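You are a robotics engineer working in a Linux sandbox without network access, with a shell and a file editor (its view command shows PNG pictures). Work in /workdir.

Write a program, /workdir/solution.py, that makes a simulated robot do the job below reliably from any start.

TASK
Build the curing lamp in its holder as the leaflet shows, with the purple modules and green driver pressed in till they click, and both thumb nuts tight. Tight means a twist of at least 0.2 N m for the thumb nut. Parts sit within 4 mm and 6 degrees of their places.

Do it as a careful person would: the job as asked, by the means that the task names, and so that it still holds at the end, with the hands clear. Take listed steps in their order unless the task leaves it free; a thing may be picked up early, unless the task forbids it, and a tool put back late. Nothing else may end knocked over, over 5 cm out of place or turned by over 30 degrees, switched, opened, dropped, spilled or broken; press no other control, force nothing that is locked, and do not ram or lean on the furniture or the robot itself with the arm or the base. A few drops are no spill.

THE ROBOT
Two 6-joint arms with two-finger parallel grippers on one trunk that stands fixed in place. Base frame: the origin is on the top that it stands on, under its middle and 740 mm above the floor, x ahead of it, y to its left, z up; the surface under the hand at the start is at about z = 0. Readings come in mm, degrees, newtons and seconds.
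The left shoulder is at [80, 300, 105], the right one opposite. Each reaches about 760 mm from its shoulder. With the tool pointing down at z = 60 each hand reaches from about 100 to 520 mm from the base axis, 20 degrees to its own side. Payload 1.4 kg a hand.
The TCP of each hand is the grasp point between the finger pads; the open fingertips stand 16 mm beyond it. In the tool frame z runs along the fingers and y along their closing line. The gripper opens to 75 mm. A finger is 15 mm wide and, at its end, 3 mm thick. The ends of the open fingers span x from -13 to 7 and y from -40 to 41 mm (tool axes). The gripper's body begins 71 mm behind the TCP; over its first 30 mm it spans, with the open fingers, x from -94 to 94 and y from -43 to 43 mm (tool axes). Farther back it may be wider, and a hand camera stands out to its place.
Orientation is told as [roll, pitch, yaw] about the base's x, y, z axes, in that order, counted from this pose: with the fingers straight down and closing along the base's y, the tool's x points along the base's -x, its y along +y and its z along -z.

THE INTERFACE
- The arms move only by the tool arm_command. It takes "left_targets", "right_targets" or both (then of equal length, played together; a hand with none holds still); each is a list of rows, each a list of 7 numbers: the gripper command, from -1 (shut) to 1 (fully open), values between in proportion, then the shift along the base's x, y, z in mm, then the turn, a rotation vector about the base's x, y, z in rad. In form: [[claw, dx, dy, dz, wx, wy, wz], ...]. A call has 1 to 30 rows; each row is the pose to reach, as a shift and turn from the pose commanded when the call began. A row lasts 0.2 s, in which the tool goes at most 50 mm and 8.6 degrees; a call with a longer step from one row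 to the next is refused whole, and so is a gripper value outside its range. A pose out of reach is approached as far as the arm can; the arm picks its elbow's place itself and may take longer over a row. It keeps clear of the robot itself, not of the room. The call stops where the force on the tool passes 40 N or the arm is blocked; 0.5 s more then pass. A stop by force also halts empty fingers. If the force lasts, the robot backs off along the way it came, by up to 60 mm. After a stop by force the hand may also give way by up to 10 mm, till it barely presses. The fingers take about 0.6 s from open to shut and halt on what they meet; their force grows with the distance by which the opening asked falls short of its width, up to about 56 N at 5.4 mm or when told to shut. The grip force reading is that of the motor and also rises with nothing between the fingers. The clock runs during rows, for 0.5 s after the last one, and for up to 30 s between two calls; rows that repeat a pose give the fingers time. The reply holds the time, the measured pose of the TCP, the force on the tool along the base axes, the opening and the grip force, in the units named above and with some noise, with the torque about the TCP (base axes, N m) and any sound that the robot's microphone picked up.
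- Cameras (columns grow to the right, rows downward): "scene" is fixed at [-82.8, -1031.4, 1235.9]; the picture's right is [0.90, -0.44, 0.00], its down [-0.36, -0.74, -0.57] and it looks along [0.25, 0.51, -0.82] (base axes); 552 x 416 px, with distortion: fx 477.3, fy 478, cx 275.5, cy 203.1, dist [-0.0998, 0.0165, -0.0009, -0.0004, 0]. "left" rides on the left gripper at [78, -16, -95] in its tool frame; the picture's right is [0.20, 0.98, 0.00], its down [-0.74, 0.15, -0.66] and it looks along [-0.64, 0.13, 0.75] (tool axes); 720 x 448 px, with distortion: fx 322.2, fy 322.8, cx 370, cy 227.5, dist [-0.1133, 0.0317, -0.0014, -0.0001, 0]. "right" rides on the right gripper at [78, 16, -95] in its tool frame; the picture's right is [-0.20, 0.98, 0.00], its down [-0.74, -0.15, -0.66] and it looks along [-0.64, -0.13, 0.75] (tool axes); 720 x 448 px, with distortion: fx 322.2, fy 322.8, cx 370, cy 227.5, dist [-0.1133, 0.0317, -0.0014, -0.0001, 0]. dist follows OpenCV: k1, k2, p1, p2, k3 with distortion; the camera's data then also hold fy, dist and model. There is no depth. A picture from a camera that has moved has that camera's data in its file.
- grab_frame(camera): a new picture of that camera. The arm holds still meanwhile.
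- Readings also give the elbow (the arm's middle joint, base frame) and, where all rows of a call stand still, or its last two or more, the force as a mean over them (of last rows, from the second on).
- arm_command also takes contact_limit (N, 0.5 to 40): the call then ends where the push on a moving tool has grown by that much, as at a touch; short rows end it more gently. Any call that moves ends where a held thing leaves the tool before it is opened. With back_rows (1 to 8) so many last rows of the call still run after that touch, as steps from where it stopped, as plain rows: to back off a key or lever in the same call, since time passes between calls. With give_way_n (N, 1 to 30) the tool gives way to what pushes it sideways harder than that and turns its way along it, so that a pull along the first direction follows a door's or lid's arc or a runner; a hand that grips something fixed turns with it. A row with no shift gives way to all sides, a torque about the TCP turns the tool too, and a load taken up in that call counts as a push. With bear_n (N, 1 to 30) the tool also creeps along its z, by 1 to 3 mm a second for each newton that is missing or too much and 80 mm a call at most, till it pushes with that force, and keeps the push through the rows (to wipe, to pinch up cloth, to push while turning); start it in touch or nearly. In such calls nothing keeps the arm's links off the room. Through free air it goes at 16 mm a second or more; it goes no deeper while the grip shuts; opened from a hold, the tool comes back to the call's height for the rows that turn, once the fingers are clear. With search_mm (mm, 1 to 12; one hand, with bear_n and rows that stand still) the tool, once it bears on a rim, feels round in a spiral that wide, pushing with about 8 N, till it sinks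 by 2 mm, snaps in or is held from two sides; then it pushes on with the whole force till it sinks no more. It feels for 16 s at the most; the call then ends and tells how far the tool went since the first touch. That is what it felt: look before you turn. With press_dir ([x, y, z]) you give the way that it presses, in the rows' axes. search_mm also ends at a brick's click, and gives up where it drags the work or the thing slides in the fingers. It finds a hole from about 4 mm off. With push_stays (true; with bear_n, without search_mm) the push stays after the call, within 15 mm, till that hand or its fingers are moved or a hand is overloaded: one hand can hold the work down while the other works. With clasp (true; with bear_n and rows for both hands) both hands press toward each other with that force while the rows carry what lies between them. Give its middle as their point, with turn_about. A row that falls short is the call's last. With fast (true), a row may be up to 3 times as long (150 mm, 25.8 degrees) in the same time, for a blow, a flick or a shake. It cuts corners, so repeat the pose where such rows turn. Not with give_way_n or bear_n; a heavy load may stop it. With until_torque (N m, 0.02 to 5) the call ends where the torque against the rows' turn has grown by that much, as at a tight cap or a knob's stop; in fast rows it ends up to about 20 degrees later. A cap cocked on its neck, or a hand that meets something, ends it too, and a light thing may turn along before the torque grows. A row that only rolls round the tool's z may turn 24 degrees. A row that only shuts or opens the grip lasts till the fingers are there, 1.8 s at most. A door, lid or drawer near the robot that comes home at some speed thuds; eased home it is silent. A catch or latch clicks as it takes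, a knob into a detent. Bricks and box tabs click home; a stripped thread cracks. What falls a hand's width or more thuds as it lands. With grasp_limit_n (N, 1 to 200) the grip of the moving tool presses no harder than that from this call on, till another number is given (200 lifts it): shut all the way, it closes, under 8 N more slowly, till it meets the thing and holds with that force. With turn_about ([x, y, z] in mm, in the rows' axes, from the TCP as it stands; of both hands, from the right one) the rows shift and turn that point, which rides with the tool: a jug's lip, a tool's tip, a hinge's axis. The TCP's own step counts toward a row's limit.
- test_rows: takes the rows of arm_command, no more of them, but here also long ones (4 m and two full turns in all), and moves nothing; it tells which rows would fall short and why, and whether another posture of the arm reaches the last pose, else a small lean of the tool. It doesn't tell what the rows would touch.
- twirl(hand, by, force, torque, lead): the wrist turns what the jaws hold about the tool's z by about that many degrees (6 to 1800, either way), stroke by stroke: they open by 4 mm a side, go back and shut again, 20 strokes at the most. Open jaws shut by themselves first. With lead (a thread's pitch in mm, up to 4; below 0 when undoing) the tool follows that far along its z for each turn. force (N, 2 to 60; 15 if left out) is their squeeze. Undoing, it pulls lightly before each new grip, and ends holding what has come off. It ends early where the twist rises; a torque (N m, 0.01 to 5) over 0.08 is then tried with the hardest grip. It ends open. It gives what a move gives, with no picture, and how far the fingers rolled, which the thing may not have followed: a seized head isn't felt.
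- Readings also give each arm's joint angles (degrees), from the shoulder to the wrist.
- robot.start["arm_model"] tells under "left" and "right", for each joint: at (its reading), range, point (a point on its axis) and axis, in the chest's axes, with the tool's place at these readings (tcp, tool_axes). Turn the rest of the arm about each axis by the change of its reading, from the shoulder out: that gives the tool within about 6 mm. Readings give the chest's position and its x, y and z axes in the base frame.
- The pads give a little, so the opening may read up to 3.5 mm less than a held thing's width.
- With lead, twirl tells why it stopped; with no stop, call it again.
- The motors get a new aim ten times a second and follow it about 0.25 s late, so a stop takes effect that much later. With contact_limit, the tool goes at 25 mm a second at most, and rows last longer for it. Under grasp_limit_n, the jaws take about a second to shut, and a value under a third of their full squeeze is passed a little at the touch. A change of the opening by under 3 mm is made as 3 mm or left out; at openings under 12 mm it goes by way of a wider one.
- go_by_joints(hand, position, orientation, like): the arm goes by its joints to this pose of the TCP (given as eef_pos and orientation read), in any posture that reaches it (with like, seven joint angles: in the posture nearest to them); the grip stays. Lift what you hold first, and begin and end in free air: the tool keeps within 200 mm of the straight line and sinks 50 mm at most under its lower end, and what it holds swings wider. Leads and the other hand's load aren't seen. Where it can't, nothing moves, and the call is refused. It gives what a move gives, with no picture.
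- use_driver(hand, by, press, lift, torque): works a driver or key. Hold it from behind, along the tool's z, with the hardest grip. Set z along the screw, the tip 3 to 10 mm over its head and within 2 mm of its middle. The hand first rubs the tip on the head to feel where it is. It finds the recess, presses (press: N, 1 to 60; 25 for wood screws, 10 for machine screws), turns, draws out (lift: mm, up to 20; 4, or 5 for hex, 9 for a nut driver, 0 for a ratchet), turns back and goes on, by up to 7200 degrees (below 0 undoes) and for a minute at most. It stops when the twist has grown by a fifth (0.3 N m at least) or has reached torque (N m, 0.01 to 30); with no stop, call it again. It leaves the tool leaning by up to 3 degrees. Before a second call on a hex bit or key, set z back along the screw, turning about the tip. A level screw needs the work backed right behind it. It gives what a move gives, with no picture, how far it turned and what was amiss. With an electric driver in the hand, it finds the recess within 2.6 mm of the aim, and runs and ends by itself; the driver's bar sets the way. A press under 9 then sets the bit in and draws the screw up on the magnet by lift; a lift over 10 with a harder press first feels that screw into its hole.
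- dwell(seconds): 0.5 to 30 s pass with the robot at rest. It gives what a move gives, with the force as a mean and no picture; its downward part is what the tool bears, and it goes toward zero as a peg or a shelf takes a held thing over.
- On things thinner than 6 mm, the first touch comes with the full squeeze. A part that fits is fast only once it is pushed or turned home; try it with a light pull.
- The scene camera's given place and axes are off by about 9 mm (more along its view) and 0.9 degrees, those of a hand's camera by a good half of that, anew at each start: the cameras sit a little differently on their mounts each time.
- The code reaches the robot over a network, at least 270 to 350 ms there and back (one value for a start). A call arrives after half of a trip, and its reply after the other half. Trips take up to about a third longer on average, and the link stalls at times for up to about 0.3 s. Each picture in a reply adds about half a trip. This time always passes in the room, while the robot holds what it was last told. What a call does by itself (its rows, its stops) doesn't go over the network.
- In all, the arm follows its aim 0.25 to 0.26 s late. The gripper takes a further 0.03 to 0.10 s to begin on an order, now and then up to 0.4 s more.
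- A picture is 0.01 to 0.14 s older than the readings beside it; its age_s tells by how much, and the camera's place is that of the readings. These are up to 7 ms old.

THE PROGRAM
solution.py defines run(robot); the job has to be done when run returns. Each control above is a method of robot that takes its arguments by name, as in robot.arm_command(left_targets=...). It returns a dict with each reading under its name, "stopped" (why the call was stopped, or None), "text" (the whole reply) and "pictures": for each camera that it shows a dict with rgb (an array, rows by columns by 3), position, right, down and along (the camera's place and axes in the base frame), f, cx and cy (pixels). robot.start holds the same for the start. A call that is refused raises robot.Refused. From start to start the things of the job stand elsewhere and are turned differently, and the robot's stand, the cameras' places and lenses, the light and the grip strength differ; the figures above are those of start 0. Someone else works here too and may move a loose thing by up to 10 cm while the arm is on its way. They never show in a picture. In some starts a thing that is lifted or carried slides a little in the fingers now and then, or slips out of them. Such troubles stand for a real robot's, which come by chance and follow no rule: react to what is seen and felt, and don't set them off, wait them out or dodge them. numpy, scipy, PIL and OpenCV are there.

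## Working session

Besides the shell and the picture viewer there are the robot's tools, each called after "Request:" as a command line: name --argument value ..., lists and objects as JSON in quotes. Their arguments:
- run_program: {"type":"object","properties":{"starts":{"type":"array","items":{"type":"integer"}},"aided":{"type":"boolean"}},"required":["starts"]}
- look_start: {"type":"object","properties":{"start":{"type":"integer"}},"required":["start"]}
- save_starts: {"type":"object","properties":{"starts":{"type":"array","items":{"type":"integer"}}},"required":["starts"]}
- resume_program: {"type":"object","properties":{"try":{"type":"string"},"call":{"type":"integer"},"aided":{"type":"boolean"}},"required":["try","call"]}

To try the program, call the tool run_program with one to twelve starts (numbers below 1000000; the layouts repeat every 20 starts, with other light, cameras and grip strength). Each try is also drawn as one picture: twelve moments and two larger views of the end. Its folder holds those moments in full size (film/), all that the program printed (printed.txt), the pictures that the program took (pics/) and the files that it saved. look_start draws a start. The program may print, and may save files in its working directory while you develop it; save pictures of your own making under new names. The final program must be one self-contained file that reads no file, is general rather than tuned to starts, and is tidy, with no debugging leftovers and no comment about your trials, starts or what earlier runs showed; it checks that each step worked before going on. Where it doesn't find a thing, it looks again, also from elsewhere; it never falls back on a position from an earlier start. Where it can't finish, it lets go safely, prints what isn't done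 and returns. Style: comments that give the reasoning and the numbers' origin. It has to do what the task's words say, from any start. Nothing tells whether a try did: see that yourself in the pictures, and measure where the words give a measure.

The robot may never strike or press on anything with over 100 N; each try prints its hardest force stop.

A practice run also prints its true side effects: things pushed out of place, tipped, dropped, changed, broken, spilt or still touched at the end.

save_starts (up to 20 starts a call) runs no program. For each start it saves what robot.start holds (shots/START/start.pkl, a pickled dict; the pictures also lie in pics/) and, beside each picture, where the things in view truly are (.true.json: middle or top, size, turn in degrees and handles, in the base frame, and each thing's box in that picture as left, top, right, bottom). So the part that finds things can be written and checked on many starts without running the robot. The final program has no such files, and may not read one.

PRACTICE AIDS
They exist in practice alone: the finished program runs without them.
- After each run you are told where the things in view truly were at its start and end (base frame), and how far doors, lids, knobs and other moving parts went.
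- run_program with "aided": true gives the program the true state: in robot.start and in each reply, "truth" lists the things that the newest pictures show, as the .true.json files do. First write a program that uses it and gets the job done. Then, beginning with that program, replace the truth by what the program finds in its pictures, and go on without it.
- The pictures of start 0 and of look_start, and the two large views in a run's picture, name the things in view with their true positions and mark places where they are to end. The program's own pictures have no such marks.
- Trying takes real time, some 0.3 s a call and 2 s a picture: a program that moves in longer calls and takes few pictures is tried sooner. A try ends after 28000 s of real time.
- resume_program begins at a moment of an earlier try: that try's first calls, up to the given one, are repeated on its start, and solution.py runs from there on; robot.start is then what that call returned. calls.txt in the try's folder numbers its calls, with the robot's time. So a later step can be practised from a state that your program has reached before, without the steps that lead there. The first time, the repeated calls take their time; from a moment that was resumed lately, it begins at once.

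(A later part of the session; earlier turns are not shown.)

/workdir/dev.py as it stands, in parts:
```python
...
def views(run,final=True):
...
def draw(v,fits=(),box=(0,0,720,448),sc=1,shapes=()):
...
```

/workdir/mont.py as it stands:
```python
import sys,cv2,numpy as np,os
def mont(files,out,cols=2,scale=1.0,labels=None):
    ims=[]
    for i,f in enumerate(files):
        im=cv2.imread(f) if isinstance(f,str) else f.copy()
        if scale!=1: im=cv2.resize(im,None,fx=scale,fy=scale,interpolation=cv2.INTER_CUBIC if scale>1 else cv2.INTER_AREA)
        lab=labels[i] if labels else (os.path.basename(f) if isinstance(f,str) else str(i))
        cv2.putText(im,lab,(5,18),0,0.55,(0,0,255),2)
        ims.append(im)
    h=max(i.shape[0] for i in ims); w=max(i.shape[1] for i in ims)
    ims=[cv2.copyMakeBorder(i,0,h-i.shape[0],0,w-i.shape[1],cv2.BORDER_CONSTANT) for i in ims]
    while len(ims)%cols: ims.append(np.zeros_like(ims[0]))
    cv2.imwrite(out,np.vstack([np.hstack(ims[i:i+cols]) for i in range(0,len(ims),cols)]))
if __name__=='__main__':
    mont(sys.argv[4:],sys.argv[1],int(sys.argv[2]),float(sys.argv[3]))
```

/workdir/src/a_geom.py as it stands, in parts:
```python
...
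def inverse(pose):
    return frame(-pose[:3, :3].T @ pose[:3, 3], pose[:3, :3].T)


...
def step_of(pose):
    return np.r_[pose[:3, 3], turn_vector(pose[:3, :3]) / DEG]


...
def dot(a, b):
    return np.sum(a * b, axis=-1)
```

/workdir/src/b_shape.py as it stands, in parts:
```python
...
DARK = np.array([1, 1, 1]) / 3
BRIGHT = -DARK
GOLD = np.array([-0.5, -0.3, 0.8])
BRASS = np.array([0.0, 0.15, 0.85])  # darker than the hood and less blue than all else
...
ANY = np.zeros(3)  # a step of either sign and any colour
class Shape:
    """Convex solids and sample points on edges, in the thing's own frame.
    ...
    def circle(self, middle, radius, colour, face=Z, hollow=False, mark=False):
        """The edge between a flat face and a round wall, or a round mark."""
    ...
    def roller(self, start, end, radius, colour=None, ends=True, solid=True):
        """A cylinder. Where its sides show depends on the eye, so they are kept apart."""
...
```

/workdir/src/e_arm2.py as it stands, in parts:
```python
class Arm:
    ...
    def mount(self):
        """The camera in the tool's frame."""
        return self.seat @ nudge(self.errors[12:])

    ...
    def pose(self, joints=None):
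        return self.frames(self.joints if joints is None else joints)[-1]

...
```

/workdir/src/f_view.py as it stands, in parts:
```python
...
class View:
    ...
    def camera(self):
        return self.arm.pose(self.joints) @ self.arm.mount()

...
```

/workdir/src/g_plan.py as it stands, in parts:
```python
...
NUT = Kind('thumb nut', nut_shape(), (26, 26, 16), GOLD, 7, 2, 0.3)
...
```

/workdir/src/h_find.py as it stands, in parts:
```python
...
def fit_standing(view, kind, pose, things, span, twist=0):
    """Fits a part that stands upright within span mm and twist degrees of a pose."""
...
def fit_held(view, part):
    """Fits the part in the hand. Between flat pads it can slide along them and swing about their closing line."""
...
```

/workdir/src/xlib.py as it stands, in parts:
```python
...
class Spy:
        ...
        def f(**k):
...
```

```bash
cd /workdir && ls runs | tail -20 && ls runs/020_start20* | head -30 && cat runs/020_start20*/say.txt | cut -c1-170 | head -150
```

```text
011_start0
012_start1
013_start1
014_start1
015_start1
016_start1
017_start1
018_start1
019_start0
019_start2
019_start5
019_start9
020_start20
020_start25
020_start29
020_start38
021_start20
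022_start21
022_start22
023_start21
calls.txt
film
film.png
log.pkl
pics
printed.txt
s132.pkl
s152.pkl
s178.pkl
s205.pkl
s238.pkl
s24.pkl
s270.pkl
s301.pkl
s375.pkl
s48.pkl
s71.pkl
s98.pkl
say.txt
solution.py
first right (0.98, 523)
cal 0.9 302 [ 0.3 -4.1 -1.7  0.   1.5 -0. ]
cal 0.85 426 [0.1 2.1 2.7 0.  0.5 0. ]
cal 0.91 413 [ 1.3 -2.6 -0.6 -0.2 -0.2 -0.1]
cal 0.9 219 [-0.1  0.4  0.7 -0.3 -0.  -0.1]
first left None
first left (0.88, 436)
cal 0.0 0 [ 0. -0. -0.  0.  0.  0.]
cal 0.93 279 [-1.2  1.6  2.4 -0.3 -0.  -0.1]
cal 0.79 41 [-1.6  1.4 -1.5 -0.2  0.2  0.5]
cal 0.0 0 [ 0. -0. -0.  0.  0.  0.]
== light module right lean 0 cost 11.9 [210.   85.1   5.2] known 9 call 24 t 52.3 cpu 95
refit 20 0.99 75 0.91 [ 1.6  2.3  1.3  0.  -0.1 -0. ] 6.5
refit 3 0.97 73 0.86 [-0.7 -0.4  1.   0.  -0.2 -0. ] 7.5
at grasp [ 0.7 -1.   0.3 -0.1  0.1  0.1]
grip 22.3 56.5
in hand 1.0 53 [ 0.4 -0.1 -0.1 -0.1 -0.2 -0. ] tip 7.5
lamp 0.96 169 [-0.2  0.7 -0.3  0.1  0.1 -0. ]
aligned [ 1.   0.9 28.2]
in hand 1.0 53 [ 0.3  0.  -0.4 -0.  -0.4 -0. ] tip 7.1
lamp 0.9 147 [-0.3 -0.3 -0.1  0.   0.   0. ]
aligned [0.1 0.5 6.7]
sink -1 [0.1 0.3 1.5] [ 1.6 -0.3  5.4]
press 12 False [-0.5  0.6  0.8] [-0.1 -0.1 -0. ] [ 0.1  1.1 10.9]
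press 16 False [-0.3  0.7  0.1] [-0.1 -0.1  0.1] [-0.4  0.4 14.3]
press 19 False [-0.4  0.8 -0.2] [-0.2 -0.1  0. ] [ 0.4 -0.8 16.9]
press 22 True [-0.5  1.1 -1. ] [-0.2 -0.2  0. ] [ 0.   0.4 20.2]
lamp 0.94 210 [-1.1  0.7 -0.2  0.1  0.   0.1]
seated 0.98 57 [-0.2  0.1  0.1  0.1  0.1  0. ] ('TRUE', [310.0, -315.0, 53.0], -110.0, 0, 46.0)
== light module right lean 0 cost 12.1 [184.8  20.7   4.1] known 8 call 48 t 135.1 cpu 103
refit 20 0.96 72 0.82 [ 0.3 -1.2  2.1 -0.  -0.1 -0. ] 6.2
refit 3 0.96 72 0.85 [-0.2  0.1  0.1  0.  -0.2  0. ] 6.3
at grasp [-0.5  0.1 -1.1 -0.1 -0.1 -0. ]
grip 22.3 56.6
in hand 0.98 54 [ 0.8 -0.1 -0.7 -0.1 -0.6 -0. ] tip 8.2
lamp 0.95 222 [ 1.7 -0.3  0.5  0.   0.1 -0.1]
aligned [-0.8  0.3 27.5]
in hand 0.95 52 [ 0.4  0.  -0.5 -0.  -0.4 -0. ] tip 7.8
lamp 0.92 208 [-0.8 -0.2 -0.3  0.  -0.  -0.1]
aligned [-0.7 -0.4  6.3]
sink -1 [-0.1  0.3  1.8] [-0.5 -1.2  3.7]
press 12 False [-0.2  0.6  1.1] [-0.1 -0.1 -0. ] [ 1.2  0.7 11.3]
press 16 False [-0.4  1.   0.7] [-0.2 -0.2 -0. ] [-0.2  0.3 14. ]
press 19 True [-0.9  1.  -0.4] [-0.3 -0.2 -0.1] [ 0.  -0.8 14.9]
lamp 0.94 263 [-0.5  0.9  0.3 -0.   0.   0.1]
seated 1.0 59 [-0.1  0.   0.1  0.1  0.1  0. ] ('TRUE', [310.0, -275.0, 53.0], -95.0, 0, 46.0)
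== light module right lean 0 cost 12.8 [231.7 153.7   7.4] known 7 call 71 t 183.6 cpu 111
refit 20 0.96 72 0.86 [-0.6  1.3  0.4 -0.  -0.1  0. ] 7.8
refit 3 0.05 3 0.0 [ 3.8 -8.5  0.4  0.  -0.   0. ] 8.2
NOT THERE ('TRUE', [206.0, 94.0, 11.0], -106.0, 0, 4.0)
== light module right lean 0 cost 11.9 [203.3  92.8   8. ] known 7 call 77 t 203.8 cpu 126
refit 20 1.0 75 0.94 [ 0.5  0.3 -0.4  0.1 -0.2  0. ] 7.6
refit 3 0.99 73 0.9 [ 0.1  0.4 -0.   0.1 -0.2 -0. ] 7.6
at grasp [-0.3  0.1  1.1  0.1  0.1 -0.1]
grip 22.3 55.8
in hand 0.98 52 [ 0.6 -0.1  0.1 -0.1 -0.2  0. ] tip 7.2
lamp 0.9 214 [ 1.  -0.3 -0.4 -0.  -0.1  0. ]
aligned [ 0.2  1.9 26.6]
in hand 0.96 51 [ 0.3  0.  -0.5 -0.  -0.2  0. ] tip 6.7
lamp 0.9 184 [-0.4  0.3  0.4  0.  -0.  -0.1]
aligned [0.2 0.1 6.6]
sink -1 [-0.1 -0.6  0.6] [-1.9 -0.8  3.4]
press 12 False [-0.2 -0.4  0. ] [-0.  -0.1  0. ] [-0.5 -0.3 11.6]
press 16 False [-0.5  0.3 -0.5] [-0.1 -0.1 -0.1] [-0.2  0.1 14.5]
press 19 True [-0.8  0.2 -1.5] [-0.3  0.  -0.1] [ 0.  -0.4 15.5]
lamp 0.88 189 [-0.6 -0.1  0.  -0.  -0.  -0. ]
seated 0.98 58 [-0.1 -0.   0.   0.   0.   0. ] ('TRUE', [310.0, -235.0, 53.0], -92.0, 0, 46.0)
== driver right lean 0 cost 8.2 [ 251.3 -601.     2.3] known 6 call 98 t 253.7 cpu 134
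refit 20 1.0 206 0.97 [ 1.9 -0.3  1.2  0.2  0.2 -0.2] 3.5
refit 3 0.97 200 0.9 [ 0.1  0.6  0.1  0.2 -0.2 -0.4] 3.5
at grasp [ 0.9  0.4  0.9  0.2  0.2 -0.4]
grip 43.2 56.0
in hand 0.94 179 [ 1.   0.   2.  -0.  -0.8 -0.1] tip 17.1
lamp 0.94 110 [ 0.9 -1.6 -0.2  0.   0.1 -0.1]
aligned [ 0.9  1.1 24.5]
in hand 0.94 179 [ 0.1  0.  -0.  -0.   0.3 -0.1] tip 17.1
lamp 0.77 74 [-0.1  1.3 -0.1 -0.  -0.   0.1]
aligned [-0.3 -1.3  6.7]
in hand 0.93 176 [ 0.   0.  -0.  -0.1  0.1 -0.1] tip 17.1
lamp 0.66 65 [-0.  -0.3  0.   0.   0.  -0. ]
aligned [-0.6  0.9  7.4]
in hand 0.94 178 [ 0.1  0.  -0.1 -0.  -0.1 -0.1] tip 17.0
lamp 0.72 69 [ 0.3 -0.4  0.2 -0.  -0.   0. ]
aligned [-0.   0.7  7.7]
sink -1 [0.6 0.4 0.4] [ 0.3 -0.6  3.3]
press 12 False [-0.2 -0.5 -0.5] [ 0.1 -0.3 -0. ] [-0.3  0.3  9.2]
press 16 False [-0.2 -0.8 -0.9] [ 0.1 -0.4  0. ] [ 0.2 -0.2 14.6]
press 19 False [-0.3 -0.9 -1. ] [ 0.2 -0.4  0. ] [ 0.2 -0.4 16.6]
press 22 True [-0.4 -0.9 -2. ] [ 0.2 -0.4 -0. ] [-0.6  0.2 18.4]
lamp 0.8 78 [-0.9  0.1 -0.1 -0.   0.  -0.1]
seated 0.98 186 [ 0.5  0.4 -0.   0.2 -0.2 -0.1] ('TRUE', [310.0, -400.0, 64.0], -90.0, 0, 46.0)
== reflector right lean 0 cost 9.0 [272.4  63.9   7. ] known 6 call 132 t 322.6 cpu 144
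refit 20 0.7 101 0.45 [-0.6 -0.5 -0.1 -0.2 -0.1  0. ] 6.9
refit 3 0.84 123 0.69 [ 1.7  0.   0.1 -0.3 -0.2  0. ] 7.0
at grasp [ 1.3  0.1 -0.1 -0.1 -0.2  0.1]
grip 31.7 26.2
in hand 0.88 100 [ 1.2 -0.1  0.1  0.  -0.3 -0. ] tip 14.1
lamp 0.92 212 [ 0.6 -0.1 -0.1 -0.1 -0.   0.2]
aligned [ 0.7  0.4 31.9]
in hand 0.91 104 [ 0.2  0.1 -0.3  0.   0.4  0. ] tip 13.8
lamp 0.9 205 [-0.4  0.5  0.2  0.  -0.  -0.1]
aligned [ 0.2 -0.8 12.6]
sink 6.6 [-0.7  0.1  5.2] [0. 0. 0.]
sink -1 [-0.7  0.1  0.1] [1.  0.  4.1]
lamp 0.93 257 [-0.5  0.1  0.2  0.   0.   0. ]
seated 0.86 125 [-0.4 -0.2  0.  -0.2 -0.1  0. ] ('TRUE', [309.0, -315.0, 65.0], 175.0, 0, 51.0)
== reflector right lean 0 cost 8.9 [248.3  -1.6   6.3] known 5 call 152 t 373.5 cpu 154
refit 20 0.68 100 0.52 [-1.8 -0.8 -0.3 -0.1  0.1  0. ] 6.0
refit 3 0.77 112 0.56 [ 1.2  0.3  0.1 -0.1 -0.2 -0. ] 6.0
at grasp [ 0.6 -0.4 -0.  -0.  -0.   0.2]
grip 32.0 26.7
in hand 0.92 109 [ 0.2 -0.1  0.1 -0.  -0.3 -0. ] tip 14.2
lamp 0.81 196 [ 0.7 -0.3 -0.3 -0.  -0.  -0.3]
aligned [-1.   2.9 30.4]
in hand 0.94 111 [ 0.1  0.  -0.2  0.   0.1  0. ] tip 14.0
lamp 0.79 179 [-0.4  0.5  0.1  0.  -0.  -0.1]
aligned [ 1.  -0.3 12.3]
in hand 0.92 109 [ 0.  0. -0. -0.  0. -0.] tip 14.0
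lamp 0.83 188 [ 0.2  0.  -0.1  0.   0.  -0. ]
aligned [ 0.2 -0.1 12.9]
sink 6.9 [-0.5  0.5  6.2] [-0.9 -0.7  0.4]
sink -1 [0.5 0.7 0.2] [2.2 0.4 4.4]
lamp 0.87 232 [-0.7 -0.  -0.1  0.  -0.   0.1]
seated 0.85 117 [ 0.7  0.5  0.   0.   0.1 -0. ] ('TRUE', [311.0, -275.0, 65.0], -170.0, 0, 51.0)
== reflector right lean 0 cost 9.8 [297.3 129.2   4.1] known 4 call 178 t 432.6 cpu 164
refit 20 0.65 95 0.57 [ 1.2 -0.3  3.  -0.  -0.2  0. ] 7.1
refit 3 0.75 110 0.52 [ 0.9 -0.3  0.9 -0.2 -0.2 -0. ] 8.0
at grasp [ 0.2  0.3  3.1 -0.3 -0.  -0.1]
grip 32.4 8.9
in hand 0.89 107 [ 0.6 -0.1 -1.2 -0.1 -0.6 -0. ] tip 12.4
lamp 0.69 176 [ 1.5  1.6  0.5 -0.1  0.1  0.7]
aligned [-3.   1.7 34.3]
in hand 0.92 110 [-0.1 -0.   0.1  0.1  0.1  0. ] tip 12.6
lamp 0.71 163 [-0.2 -1.1 -0.   0.   0.   0. ]
aligned [ 0.2  2.3 11.8]
in hand 0.92 110 [-0. -0.  0. -0.  0. -0.] tip 12.6
lamp 0.67 153 [ 0.2 -0.4 -0.   0.   0.  -0. ]
aligned [-0.2  0.8 12.7]
sink 6.7 [-0.6  1.1  6. ] [-0.8 -0.3  0.5]
sink -1 [-0.3  1.   0. ] [-0.4  0.4  2.7]
lamp 0.66 146 [-0.9  0.5 -0.1 -0.  -0.   0. ]
seated 0.93 127 [-0.   0.6  0.   0.1 -0.2 -0. ] ('TRUE', [310.0, -234.0, 65.0], 168.0, 0, 51.0)
== housing right lean 6 cost 9.1 [342.6  39.3   6.4] known 3 call 205 t 494.0 cpu 172
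refit 20 0.85 282 0.74 [-0.3  1.2  0.   0.5  0.1  0.2] 6.5
refit 3 0.79 171 0.38 [-0.5 -0.1  0.6  0.5 -0.2  0. ] 7.1
at grasp [ 0.6  0.5 -1.1  0.1  0.1 -0.2]
grip 49.7 55.9
in hand 0.89 173 [ 0.7  0.   0.1 -0.1 -0.7  0. ] tip 16.8
lamp 0.71 218 [ 1.3 -0.5 -0.2 -0.  -0.   0.1]
aligned [-1.4  1.1 92.8]
```

```bash
cd /workdir && awk '/def creep/,/def vantage/' runs/020_start20/solution.py; grep -n "TREMBLE\|regain\|LAG" runs/020_start20/solution.py; cat runs/020_start20*/say.txt | cut -c1-150 | tail -n +150 | head -130
```

```text
    def creep(self, poses, forces=0 * Z):
        """Plays small steps. Each joint is led by as much as its friction would make it trail."""
        want = np.array([self.nearest(pose) for pose in poses])
        ahead = np.r_[want[1:], want[-1:]] - np.r_[[self.joints], want[:-1]]
        return self.send(want + self.LAG * np.clip(ahead / 0.1, -1, 1), forces)

    def settle(self, pose, within=0.6):
        """Brings the tool onto a pose close by, in free air."""
        want = self.nearest(pose)
        for _ in range(3):
            miss = np.linalg.norm(step_of(inverse(self.pose(want)) @ self.pose()))
            if miss < within or not self.send(want + self.TREMBLE):
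                return
            # What is left shows that the command lay elsewhere than was thought; up to 2 mm may be friction.
            miss = np.linalg.norm(step_of(inverse(self.pose(want)) @ self.pose()))
            self.command = self.command + np.interp(miss, (within, 2, 4), (0, 0.6, 1)) * (self.joints - want)

    def vantage(self, azimuth, radius, height, lean, toward=None):
627:    LAG = np.array([0.22, 0.44, 0.44, 0.3, 0.32, 0.32])
631:    TREMBLE = (np.linspace(2.2, 0, 9) * (-1) ** np.arange(9))[:, None] * LAG * [1, 1, -1, 1, 1, 1]
745:    def regain(self):
748:            if self.follow(self.rise(self.pose(), CLEAR)) and self.send(self.aim + self.TREMBLE):
757:            self.regain()
770:        return self.send(want + self.LAG * np.clip(ahead / 0.1, -1, 1), forces)
777:            if miss < within or not self.send(want + self.TREMBLE):
aligned [-1.4  1.1 92.8]
in hand 0.87 171 [ 0.3 -0.  -0.1 -0.  -0.1 -0. ] tip 16.8
lamp 0.7 225 [-0.1  0.1 -0.2  0.   0.  -0.1]
aligned [ 1.   0.1 70.3]
in hand 0.87 170 [ 0. -0.  0. -0.  0. -0.] tip 16.8
lamp 0.73 237 [-0.4 -0.2 -0.1  0.  -0.  -0.1]
aligned [ 0.1  0.2 70.1]
sink 58.9 [-0.7  0.3 57.6] [1.2 0.4 0.6]
sink 46.4 [-0.4  0.3 56.7] [0.4 0.1 8. ]
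SEARCH [-1.1  0.5 52.5]
sink 41.3 [-0.9  0.5 40.1] [ 0.2  0.2 -1.1]
sink 28.8 [-0.9  0.5 27.7] [ 0.8  0.  -1.3]
sink 16.4 [-0.9  0.5 15.6] [-0.1  0.9 -1.7]
sink 4.4 [-0.8  0.3  3. ] [-0.3  0.1 -0.6]
sink -1 [-0.4  0.4  0.5] [-0.2 -0.3  1. ]
lamp 0.59 250 [-1.5 -0.4  0.9  0.  -0.  -0.5]
seated 0.91 158 [-0.2  0.9 -0.3 -0.4  0.5  0.7] ('TRUE', [310.0, -274.0, 74.0], -89.0, 0, 46.0)
SURVEY rod lens call 238 t 570.5 cpu 180
== rod lens right lean 6 cost 12.6 [ 315.3 -688.3   12. ] known 4 call 240 t 577.6 cpu 185
refit 20 0.84 136 0.67 [ -0.5 -14.5   1.4  -0.3  -0.    0.3] 13.4
refit 3 0.91 147 0.6 [-0.2  0.   0.1 -0.3 -0.  -0.2] 13.5
at grasp [ 0.9 -0.2  1.4  0.2  0.3 -0.1]
grip 19.1 56.1
in hand 0.77 79 [0.7 0.  0.  0.  0.3 0.2] tip 3.0
lamp 0.63 167 [ 0.5  0.7 -0.8 -0.   0.1 -0.2]
aligned [-1.5 -4.  43.7]
in hand 0.87 90 [-0.   0.1 -0.3  0.   0.2 -0. ] tip 2.7
lamp 0.67 143 [ 0.3 -0.   0.2  0.   0.  -0.1]
aligned [-0.2  0.1 22.4]
hook in -1 [ 0.1  3.6 20.2]
hook at wall [-0.1 -1.5 18.8] [-0.2  2.2 -0.9]
hook level [-0.3 -4.  12. ] [-1.2 -0.2 -1.2]
sink 6.0 [-0.9 -0.7  4.8] [ 1.5 -0.7  0.5]
sink -1 [-0.9 -1.3  0.7] [ 1.  -0.4  3.6]
lamp 0.6 180 [-0.8 -0.2 -0.2 -0.  -0.  -0.1]
seated 0.68 93 [-0.6 -0.3  0.   0.1 -0.   0.3] ('TRUE', [310.0, -275.0, 92.0], -179.0, 90, 82.0)
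== hood right lean 12 cost 12.3 [ 386.6 -673.7    4.5] known 3 call 270 t 646.6 cpu 190
refit 20 0.92 292 0.84 [-0.7 -0.4  1.3  0.5  0.4 -0. ] 5.8
refit 3 0.91 258 0.84 [-0.3  0.1 -0.2  0.5  0.9 -0.1] 5.6
at grasp [-1.7  0.2 -4.4 -0.1 -0.2  0.1]
grip 49.3 55.5
in hand 0.97 230 [ 0.7 -0.   0.8  0.1 -0.5 -0. ] tip 13.4
lamp 0.78 139 [ 0.7  0.9 -0.5 -0.   0.1  0.3]
aligned [-1.3 -4.4 36. ]
in hand 0.98 231 [ 0.  -0.   0.1  0.1 -0.  -0. ] tip 13.5
lamp 0.65 88 [ 0.3 -0.  -0.   0.   0.  -0.1]
aligned [-0.8 -0.1 22. ]
sink 16.0 [ 0.1  0.  20.4] [-0.2  0.2  4.6]
SEARCH [-1.3 -0.3 16.6]
sink 10.6 [ 1.1  0.1 12. ] [-0.7 -0.9  1.3]
sink 6.0 [ 1.4  0.2 11.7] [1.  0.3 5.4]
SEARCH [-2.3 -0.2  7.4]
sink -1 [-0.3  0.1  1.2] [0.5 0.7 2.5]
lamp 0.55 81 [-1.2  0.6 -0.  -0.  -0.  -0.1]
seated 0.88 223 [-0.7  0.   0.2  0.3  0.1  0.2] ('TRUE', [310.0, -274.0, 95.0], 90.0, 0, 83.0)
== thumb nut right lean 0 cost 8.5 [ 246.2 -680.9    5. ] known 2 call 301 t 729.9 cpu 196
refit 20 0.83 50 0.65 [-2.6  0.   3.7  0.  -0.1  0. ] 8.7
refit 3 0.68 41 0.41 [-2.2  1.1  0.7 -0.  -0.   0. ] 9.4
at grasp [ 0.8 -0.1  0.3  0.   0.4  0.2]
grip 25.2 55.6
in hand 0.68 27 [-3.1 -0.   4.3  0.   0.2 -0. ] tip 11.0
lamp 0.91 418 [ 0.9 -1.7  0.8  0.1 -0.   0.1]
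aligned [ 0.6  5.3 20.1]
in hand 0.36 14 [-3.5 -0.2 -5.6 -0.1 -0.1 -0. ] tip 5.4
lamp 0.92 416 [ 0.  -0.4 -0.   0.  -0.   0.1]
aligned [-0.4  1.1  5. ]
in hand 0.44 17 [-1.5 -0.2 -8.5 -0.1 -0.3 -0. ] tip 2.5
lamp 0.94 418 [ 0.2 -0.5  0.1  0.  -0.  -0.1]
aligned [-0.2  0.9  4.7]
sink -2 [-0.   0.8 -1. ] [ 0.4 -0.1  2.8]
caught 1.58 [-0.  -0.1 -0.6]
started 195 [ 0.2  0.7 -1.7] [-0.3 -0.3  0.1]
pull 0.7 [-2.3  0.8 -7.8]
lamp 0.89 395 [ 0.6  1.1 -0.4 -0.   0.1 -0.3]
seated 0.52 31 [-0.2  0.3  0.  -0.1 -0.   0. ] ('TRUE', [310.0, -353.0, 120.0], -158.0, 0, 112.0)
stroke right 0 250 call 334 t 794.8 cpu 198
lamp 0.81 427 [-0.6  0.2  0.3 -0.1  0.   0.2]
turned 0.07 [ 3.  -1.8  2.1] 25.2
turned 0.09 [ 2.2 -0.3  1.5] 25.2
turned 0.05 [ 2.4 -0.6  1.6] 24.8
turned 0.03 [ 2.1 -0.8  0.5] 24.8
turned 0.08 [ 4.  -2.5  1.3] 24.8
turned 0.02 [ 0.3 -0.5  1. ] 24.8
turned 0.15 [ 1.3 -1.5  1. ] 24.8
tight 0.13 0.19 [-1.2 -0.2  0.1] -111.3
tight 0.3 0.36 [-1.7 -0.9 -0.7] -106.2
tight 0.3 0.28 [-1.3 -0.7 -0.5] -101.1
tight 0.34 0.4 [-0.4 -1.3 -0.1] -96.3
tight 0.42 0.48 [-4.  -1.7 -0.3] -91.4
== thumb nut right lean 0 cost 9.2 [ 246.6 -749.9    4.4] known 1 call 375 t 887.0 cpu 200
refit 20 0.85 51 0.71 [-1.6 -0.2  2.3  0.  -0.1  0. ] 6.7
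refit 3 0.83 50 0.67 [ 0.9 -0.3 -1.5  0.   0.   0. ] 5.2
at grasp [ 1.2  0.6 -0.1 -0.1 -0.1  0.3]
grip 24.8 56.0
in hand 0.64 25 [ 1.   0.   2.3  0.  -1.   0. ] tip 9.6
lamp 0.8 165 [ 1.1 -0.9  1.1  0.   0.1  0.3]
aligned [-1.4 -0.8 22.2]
in hand 0.68 27 [ 0.3  0.   0.3  0.  -0.7  0. ] tip 10.0
lamp 0.75 145 [-0.8 -0.3 -0.1  0.  -0.  -0. ]
aligned [ 0.1 -0.1  4.2]
sink -2 [-1.4  0.8 -1.5] [-3.6 -2.4 -0.5]
caught 1.03 [-1.1 -0.  -1.6]
started 190 [-1.   0.8 -2.7] [ 0.1 -0.3  0.1]
pull 1.0 [-1.  -0.3 -6.9]
lamp 0.65 217 [ 0.1  2.5 -0.6 -0.1 -0.   0. ]
seated 0.6 36 [-1.4 -0.4  0.1 -0.  -0.   0. ] ('TRUE', [310.0, -197.0, 120.0], 131.0, 0, 112.0)
stroke right 0 250 call 401 t 936.0 cpu 202
lamp 0.55 233 [-0.4 -0.1 -0.5  0.1 -0.1 -0.3]
turned 0.09 [ 0.8 -1.9  4.4] 24.8
turned 0.05 [ 1.9 -0.1  0.4] 24.8
turned 0.04 [ 0.8 -0.1  0.3] 24.8
turned 0.08 [-0.2 -0.1  1. ] 25.2
turned 0.06 [ 5.8 -0.2  1. ] 25.2
turned 0.02 [-0.5 -0.4  0.3] 25.6
turned 0.24 [ 3.1 -0.8  1.7] 25.2
tight 0.2 0.26 [ 0.1 -1.6 -0.8] -111.9
tight 0.24 0.29 [-0.3 -2.4  0.5] -106.7
tight 0.3 0.36 [ 0.1 -1.7 -0.4] -102.1
tight 0.38 0.43 [-1.2 -2.8  0. ] -97.2
```

```bash
cd /workdir && cat > t13.py <<'E'
from dev import *
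ims=[];lab=[]
for run in ('020_start20','020_start29','020_start38'):
    for v in views(run):
        if v.kind is NUT and v.tag in ('near','over','close'):
            ims.append(draw(v,(),(290,90,450,250),2));lab.append(f'{run[-2:]} {v.call} {v.tag}')
mont(ims[:20],'v/a.png',5,labels=lab[:20])
E
OMP_NUM_THREADS=1 python t13.py; cat t6.py
```

```text
from dev import *
from multiprocessing import Pool
def one(run):
    V=[v for v in views(run) if v.tag in('','hover') and v.part is None and v.d['done']<11];out=[];t0=time.time()
    T0=json.load(open('layouts.json'))[str(int(run.split('start')[1])%20)]
    Lp=[k for k in T0 if k['name']=='finned lamp base'][0];M=log(run)[-1][2]@inverse(truepose(Lp))
    for v in V:
        for kind in {s[0] for s in STEPS[v.d['done']:]}:
            P=[M@truepose(k) for k in (v.truth or T0) if KIND.get(k['name']) is kind and k['foot_top_z'][0]<20];hit=set()
            for sc,pose in suggest(v,kind,v.lamp,True):
                if pose[0,3]>490: continue
                f=fit_standing(v,kind,pose,[v.lamp],*((6,0) if kind.round else (10,90) if kind is DRIVER else (24,15)));new=v.camera()@f.pose
                if not f.count: continue
                d=[np.linalg.norm((new-p)[:2,3]) for p in P]+[999];j=np.argmin(d)
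                vis=len(f.place)/len(kind.shape.seen_from(inverse(f.pose)[:3,3])[0]);con=v.picture.slide(kind.shape,f.pose,v.covers([v.lamp]),np.zeros((1,3)),2)[0]
                dy=wrap(yaw_of(new)-yaw_of(P[j]),180)*(not kind.round) if j<len(P) else 0;dist=np.linalg.norm(f.pose[:3,3])
                ok=d[j]<10+.04*dist and abs(dy)<8
                out.append((run,v.call,kind.name,ok,sc,f.share,vis,evidence(f,v.picture),d[j],dy,new[2,3],*new[:2,3],dist))
                if ok: hit.add(j)
            for j,p in enumerate(P):
                q=inverse(v.camera())@p;n=len(v.picture.outline(kind.shape,q,v.covers([v.lamp]))[0])/len(kind.shape.seen_from(inverse(q)[:3,3])[0])
                if n>.85 and j not in hit and np.linalg.norm(q[:3,3])<460: out.append((run,v.call,kind.name,None,n,*p[:2,3],np.linalg.norm(q[:3,3])))
    print(run,len(V),round(time.time()-t0,1))
    return out
if __name__=='__main__':
    R=sum(Pool(2).map(one,sys.argv[1:]),[])
    pickle.dump(R,open('det.pkl','wb'))
```

View /workdir/v/a.png

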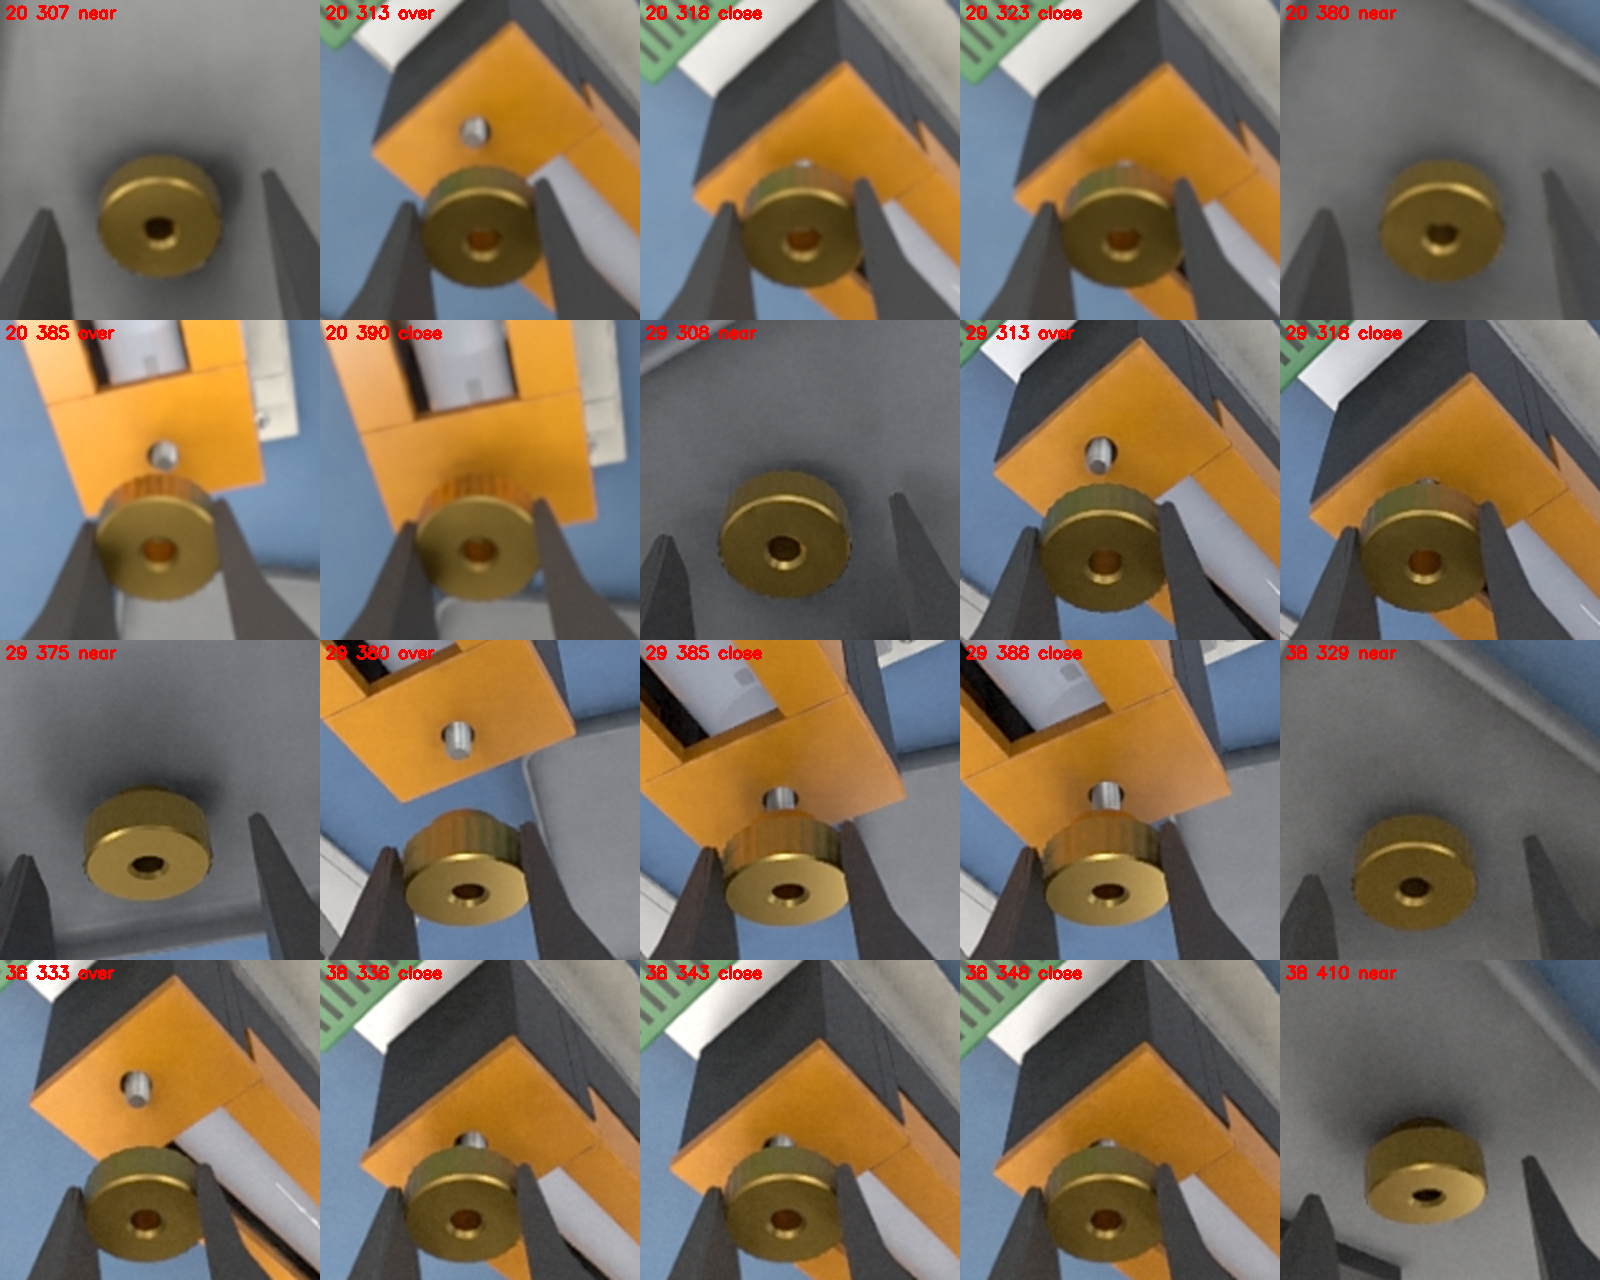

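```bash
cd /workdir && cat > t13.py <<'E'
import dev
from dev import *
def weigh2(step,colour):
    d=dot(step,colour);big=np.linalg.norm(colour,axis=-1)>3
    return np.where(colour.any(axis=-1),np.where(big,np.abs(d)/10,d),np.sqrt((step**2).mean(axis=-1)))
dev.weigh=weigh2
def nut(col,rim=None,hole=DARK):
    s=Shape(2);s.roller(0*Z,6.2*Z,7.0);s.roller(6.2*Z,15.45*Z,13.0,col);s.circle(15.5*Z,3.4,hole,mark=True)
    if rim is not None: s.circle(rim[0]*Z,rim[1],rim[2],mark=True)
    return s
M={'brass':nut(BRASS),'abs':nut(10*GOLD),'any':nut(ANY),'brass+rim':nut(BRASS,(15,13,BRIGHT)),'abs+rim':nut(10*GOLD,(15,13,BRIGHT)),'any+rim':nut(ANY,(15,13,BRIGHT))}
G=nut(GOLD)
ims=[]
for run in ('020_start20','020_start29','020_start38'):
    ref=None
    for v in views(run):
        if v.kind is not NUT: continue
        if v.tag=='near':
            P=min([p for n,p in v.d['loose'] if n==NUT.name],key=lambda p:np.linalg.norm((p-v.arm.pose(v.joints))[:3,3]));o=[]
            for n,s in [('gold',G)]+list(M.items()):
                NUT.shape=s;f=fit_standing(v,NUT,P,[v.lamp],6);w=v.camera()@f.pose;o.append(f'{n} {f.share:.2f} z {w[2,3]:.1f}')
            print(run,v.call,'near',*o,sep=' | ')
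        if v.tag=='over': ref=v.part.grip
        if v.tag in('over','close'):
            o=[]
            for n,s in M.items():
                v.part.shape=NUT.shape=s;v.part.grip=ref;f=fit_held(v,v.part);d=step_of(v.arm.mount()@f.pose@inverse(ref));q=(v.arm.mount()@f.pose-ref)[:3,3]
                o.append(f'{n} {f.share:.2f} {q[0]:5.1f} {q[2]:5.1f} {d[4]:5.1f}')
                if n=='abs+rim': ims.append(draw(v,[f],(290,90,450,250),2))
            print('   ',v.call,*o,sep=' | ')
mont(ims[:15],'v/a.png',5)
E
OMP_NUM_THREADS=1 python t13.py
```

```text
020_start20 | 307 | near | gold 0.88 z 5.6 | brass 0.68 z 9.4 | abs 0.88 z 5.6 | any 0.85 z 5.9 | brass+rim 0.54 z 6.7 | abs+rim 0.78 z 5.6 | any+rim 0.76 z 5.9
    | 313 | brass 0.68  -3.0   4.3   0.2 | abs 0.85  -3.8   5.3  -0.3 | any 0.80  -4.0   5.4  -0.9 | brass+rim 0.63  -3.7   5.0  -0.6 | abs+rim 0.74  -3.3   4.8   0.0 | any+rim 0.72  -3.3   4.5  -0.4
    | 318 | brass 0.38  -6.4  -1.6  -0.1 | abs 0.76  -3.0   4.4  -0.2 | any 0.80  -2.8   4.0  -0.1 | brass+rim 0.28  -2.2  -8.0   0.0 | abs+rim 0.68  -1.7   3.2   1.8 | any+rim 0.74  -3.4   4.6  -0.5
    | 323 | brass 0.36  -6.4  -1.5  -0.0 | abs 0.80  -2.9   4.3  -0.3 | any 0.78  -2.4   3.5   0.4 | brass+rim 0.25  -3.0  -6.8  -0.0 | abs+rim 0.67  -1.8   3.3   1.8 | any+rim 0.71  -3.0   4.2  -0.2
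020_start20 | 380 | near | gold 0.83 z 5.3 | brass 0.83 z 5.2 | abs 0.83 z 5.3 | any 0.85 z 5.2 | brass+rim 0.68 z 5.1 | abs+rim 0.68 z 5.4 | any+rim 0.70 z 5.2
    | 385 | brass 0.64   0.6   2.3  -1.0 | abs 0.80   1.6   1.3  -0.4 | any 0.68   1.7   0.9   0.1 | brass+rim 0.63   0.3   2.6  -1.7 | abs+rim 0.72   1.1   1.9  -0.8 | any+rim 0.64   1.0   1.6  -1.4
    | 390 | brass 0.69   0.8   2.5  -0.6 | abs 0.80   1.5   1.4  -1.2 | any 0.58   1.3   1.4  -0.7 | brass+rim 0.58   1.0   1.9  -1.1 | abs+rim 0.64   0.9   2.0  -1.0 | any+rim 0.63   1.1   1.6  -1.3
020_start29 | 308 | near | gold 0.93 z 6.4 | brass 0.80 z 8.1 | abs 0.93 z 6.4 | any 0.83 z 6.7 | brass+rim 0.59 z 6.7 | abs+rim 0.78 z 6.3 | any+rim 0.73 z 6.7
    | 313 | brass 0.87  -1.9   2.3  -0.4 | abs 0.97  -2.5   3.0  -0.6 | any 0.95  -2.5   2.9  -0.8 | brass+rim 0.75  -1.8   2.2   0.7 | abs+rim 0.82  -1.7   2.2   0.9 | any+rim 0.80  -1.7   2.1   0.8
    | 318 | brass 0.38  -2.9  -7.0   0.1 | abs 0.87  -1.8   2.2  -0.5 | any 0.92  -1.9   2.3  -0.4 | brass+rim 0.65  -1.2   1.6   1.1 | abs+rim 0.77  -0.6   1.1   2.2 | any+rim 0.78  -1.7   2.1   0.7
020_start29 | 375 | near | gold 0.85 z 7.3 | brass 0.87 z 8.3 | abs 0.85 z 7.3 | any 0.82 z 7.3 | brass+rim 0.66 z 7.9 | abs+rim 0.77 z 7.1 | any+rim 0.73 z 7.0
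    | 380 | brass 0.64  -2.7   2.2  -0.4 | abs 0.72  -3.3   2.7  -0.8 | any 0.74  -3.2   2.6  -0.8 | brass+rim 0.62  -4.1   3.8  -0.5 | abs+rim 0.57  -5.5   5.3  -1.0 | any+rim 0.65  -4.1   3.7  -1.0
    | 385 | brass 0.64  -3.4   3.0  -0.7 | abs 0.71  -2.2   1.5  -0.0 | any 0.79  -2.0   1.3   1.6 | brass+rim 0.54  -3.0   3.4   2.2 | abs+rim 0.62  -5.4   5.2  -1.1 | any+rim 0.73  -4.1   3.6  -0.9
    | 388 | brass 0.62  -3.4   3.0  -0.7 | abs 0.74  -2.3   1.5   0.1 | any 0.76  -2.0   1.3   1.5 | brass+rim 0.54  -3.0   3.5   2.3 | abs+rim 0.60  -5.6   5.4  -1.1 | any+rim 0.71  -4.1   3.6  -1.0
020_start38 | 329 | near | gold 0.90 z 7.0 | brass 0.90 z 9.3 | abs 0.90 z 7.0 | any 0.92 z 7.3 | brass+rim 0.66 z 7.5 | abs+rim 0.80 z 6.9 | any+rim 0.82 z 7.2
    | 333 | brass 0.87  -3.8   3.6  -1.0 | abs 0.92  -4.9   5.0  -1.7 | any 0.97  -2.9   2.6  -0.4 | brass+rim 0.79  -2.4   2.0   0.5 | abs+rim 0.87  -2.4   2.2   0.6 | any+rim 0.88  -2.3   1.9   0.5
    | 338 | brass 0.87  -3.4   3.1  -1.1 | abs 0.97  -2.9   2.6  -0.5 | any 0.92  -2.9   2.4  -0.6 | brass+rim 0.77  -2.4   1.9  -0.0 | abs+rim 0.85  -2.4   2.0   0.2 | any+rim 0.87  -2.4   1.9   0.0
    | 343 | brass 0.82  -3.9   3.4  -3.2 | abs 0.92  -3.8   3.6  -1.2 | any 0.89  -2.9   2.5  -0.6 | brass+rim 0.74  -2.4   1.9  -0.0 | abs+rim 0.81  -1.2   0.9   1.7 | any+rim 0.85  -2.4   1.9  -0.0
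    | 348 | brass 0.79  -3.8   3.2  -3.6 | abs 0.92  -3.1   2.8  -0.9 | any 0.97  -2.8   2.4  -0.6 | brass+rim 0.75  -2.8   2.3  -0.3 | abs+rim 0.80  -1.2   0.9   1.6 | any+rim 0.87  -2.3   1.9   0.0
020_start38 | 410 | near | gold 0.89 z 6.6 | brass 0.70 z 8.7 | abs 0.89 z 6.6 | any 0.84 z 7.0 | brass+rim 0.57 z 8.3 | abs+rim 0.75 z 6.6 | any+rim 0.70 z 6.8
```

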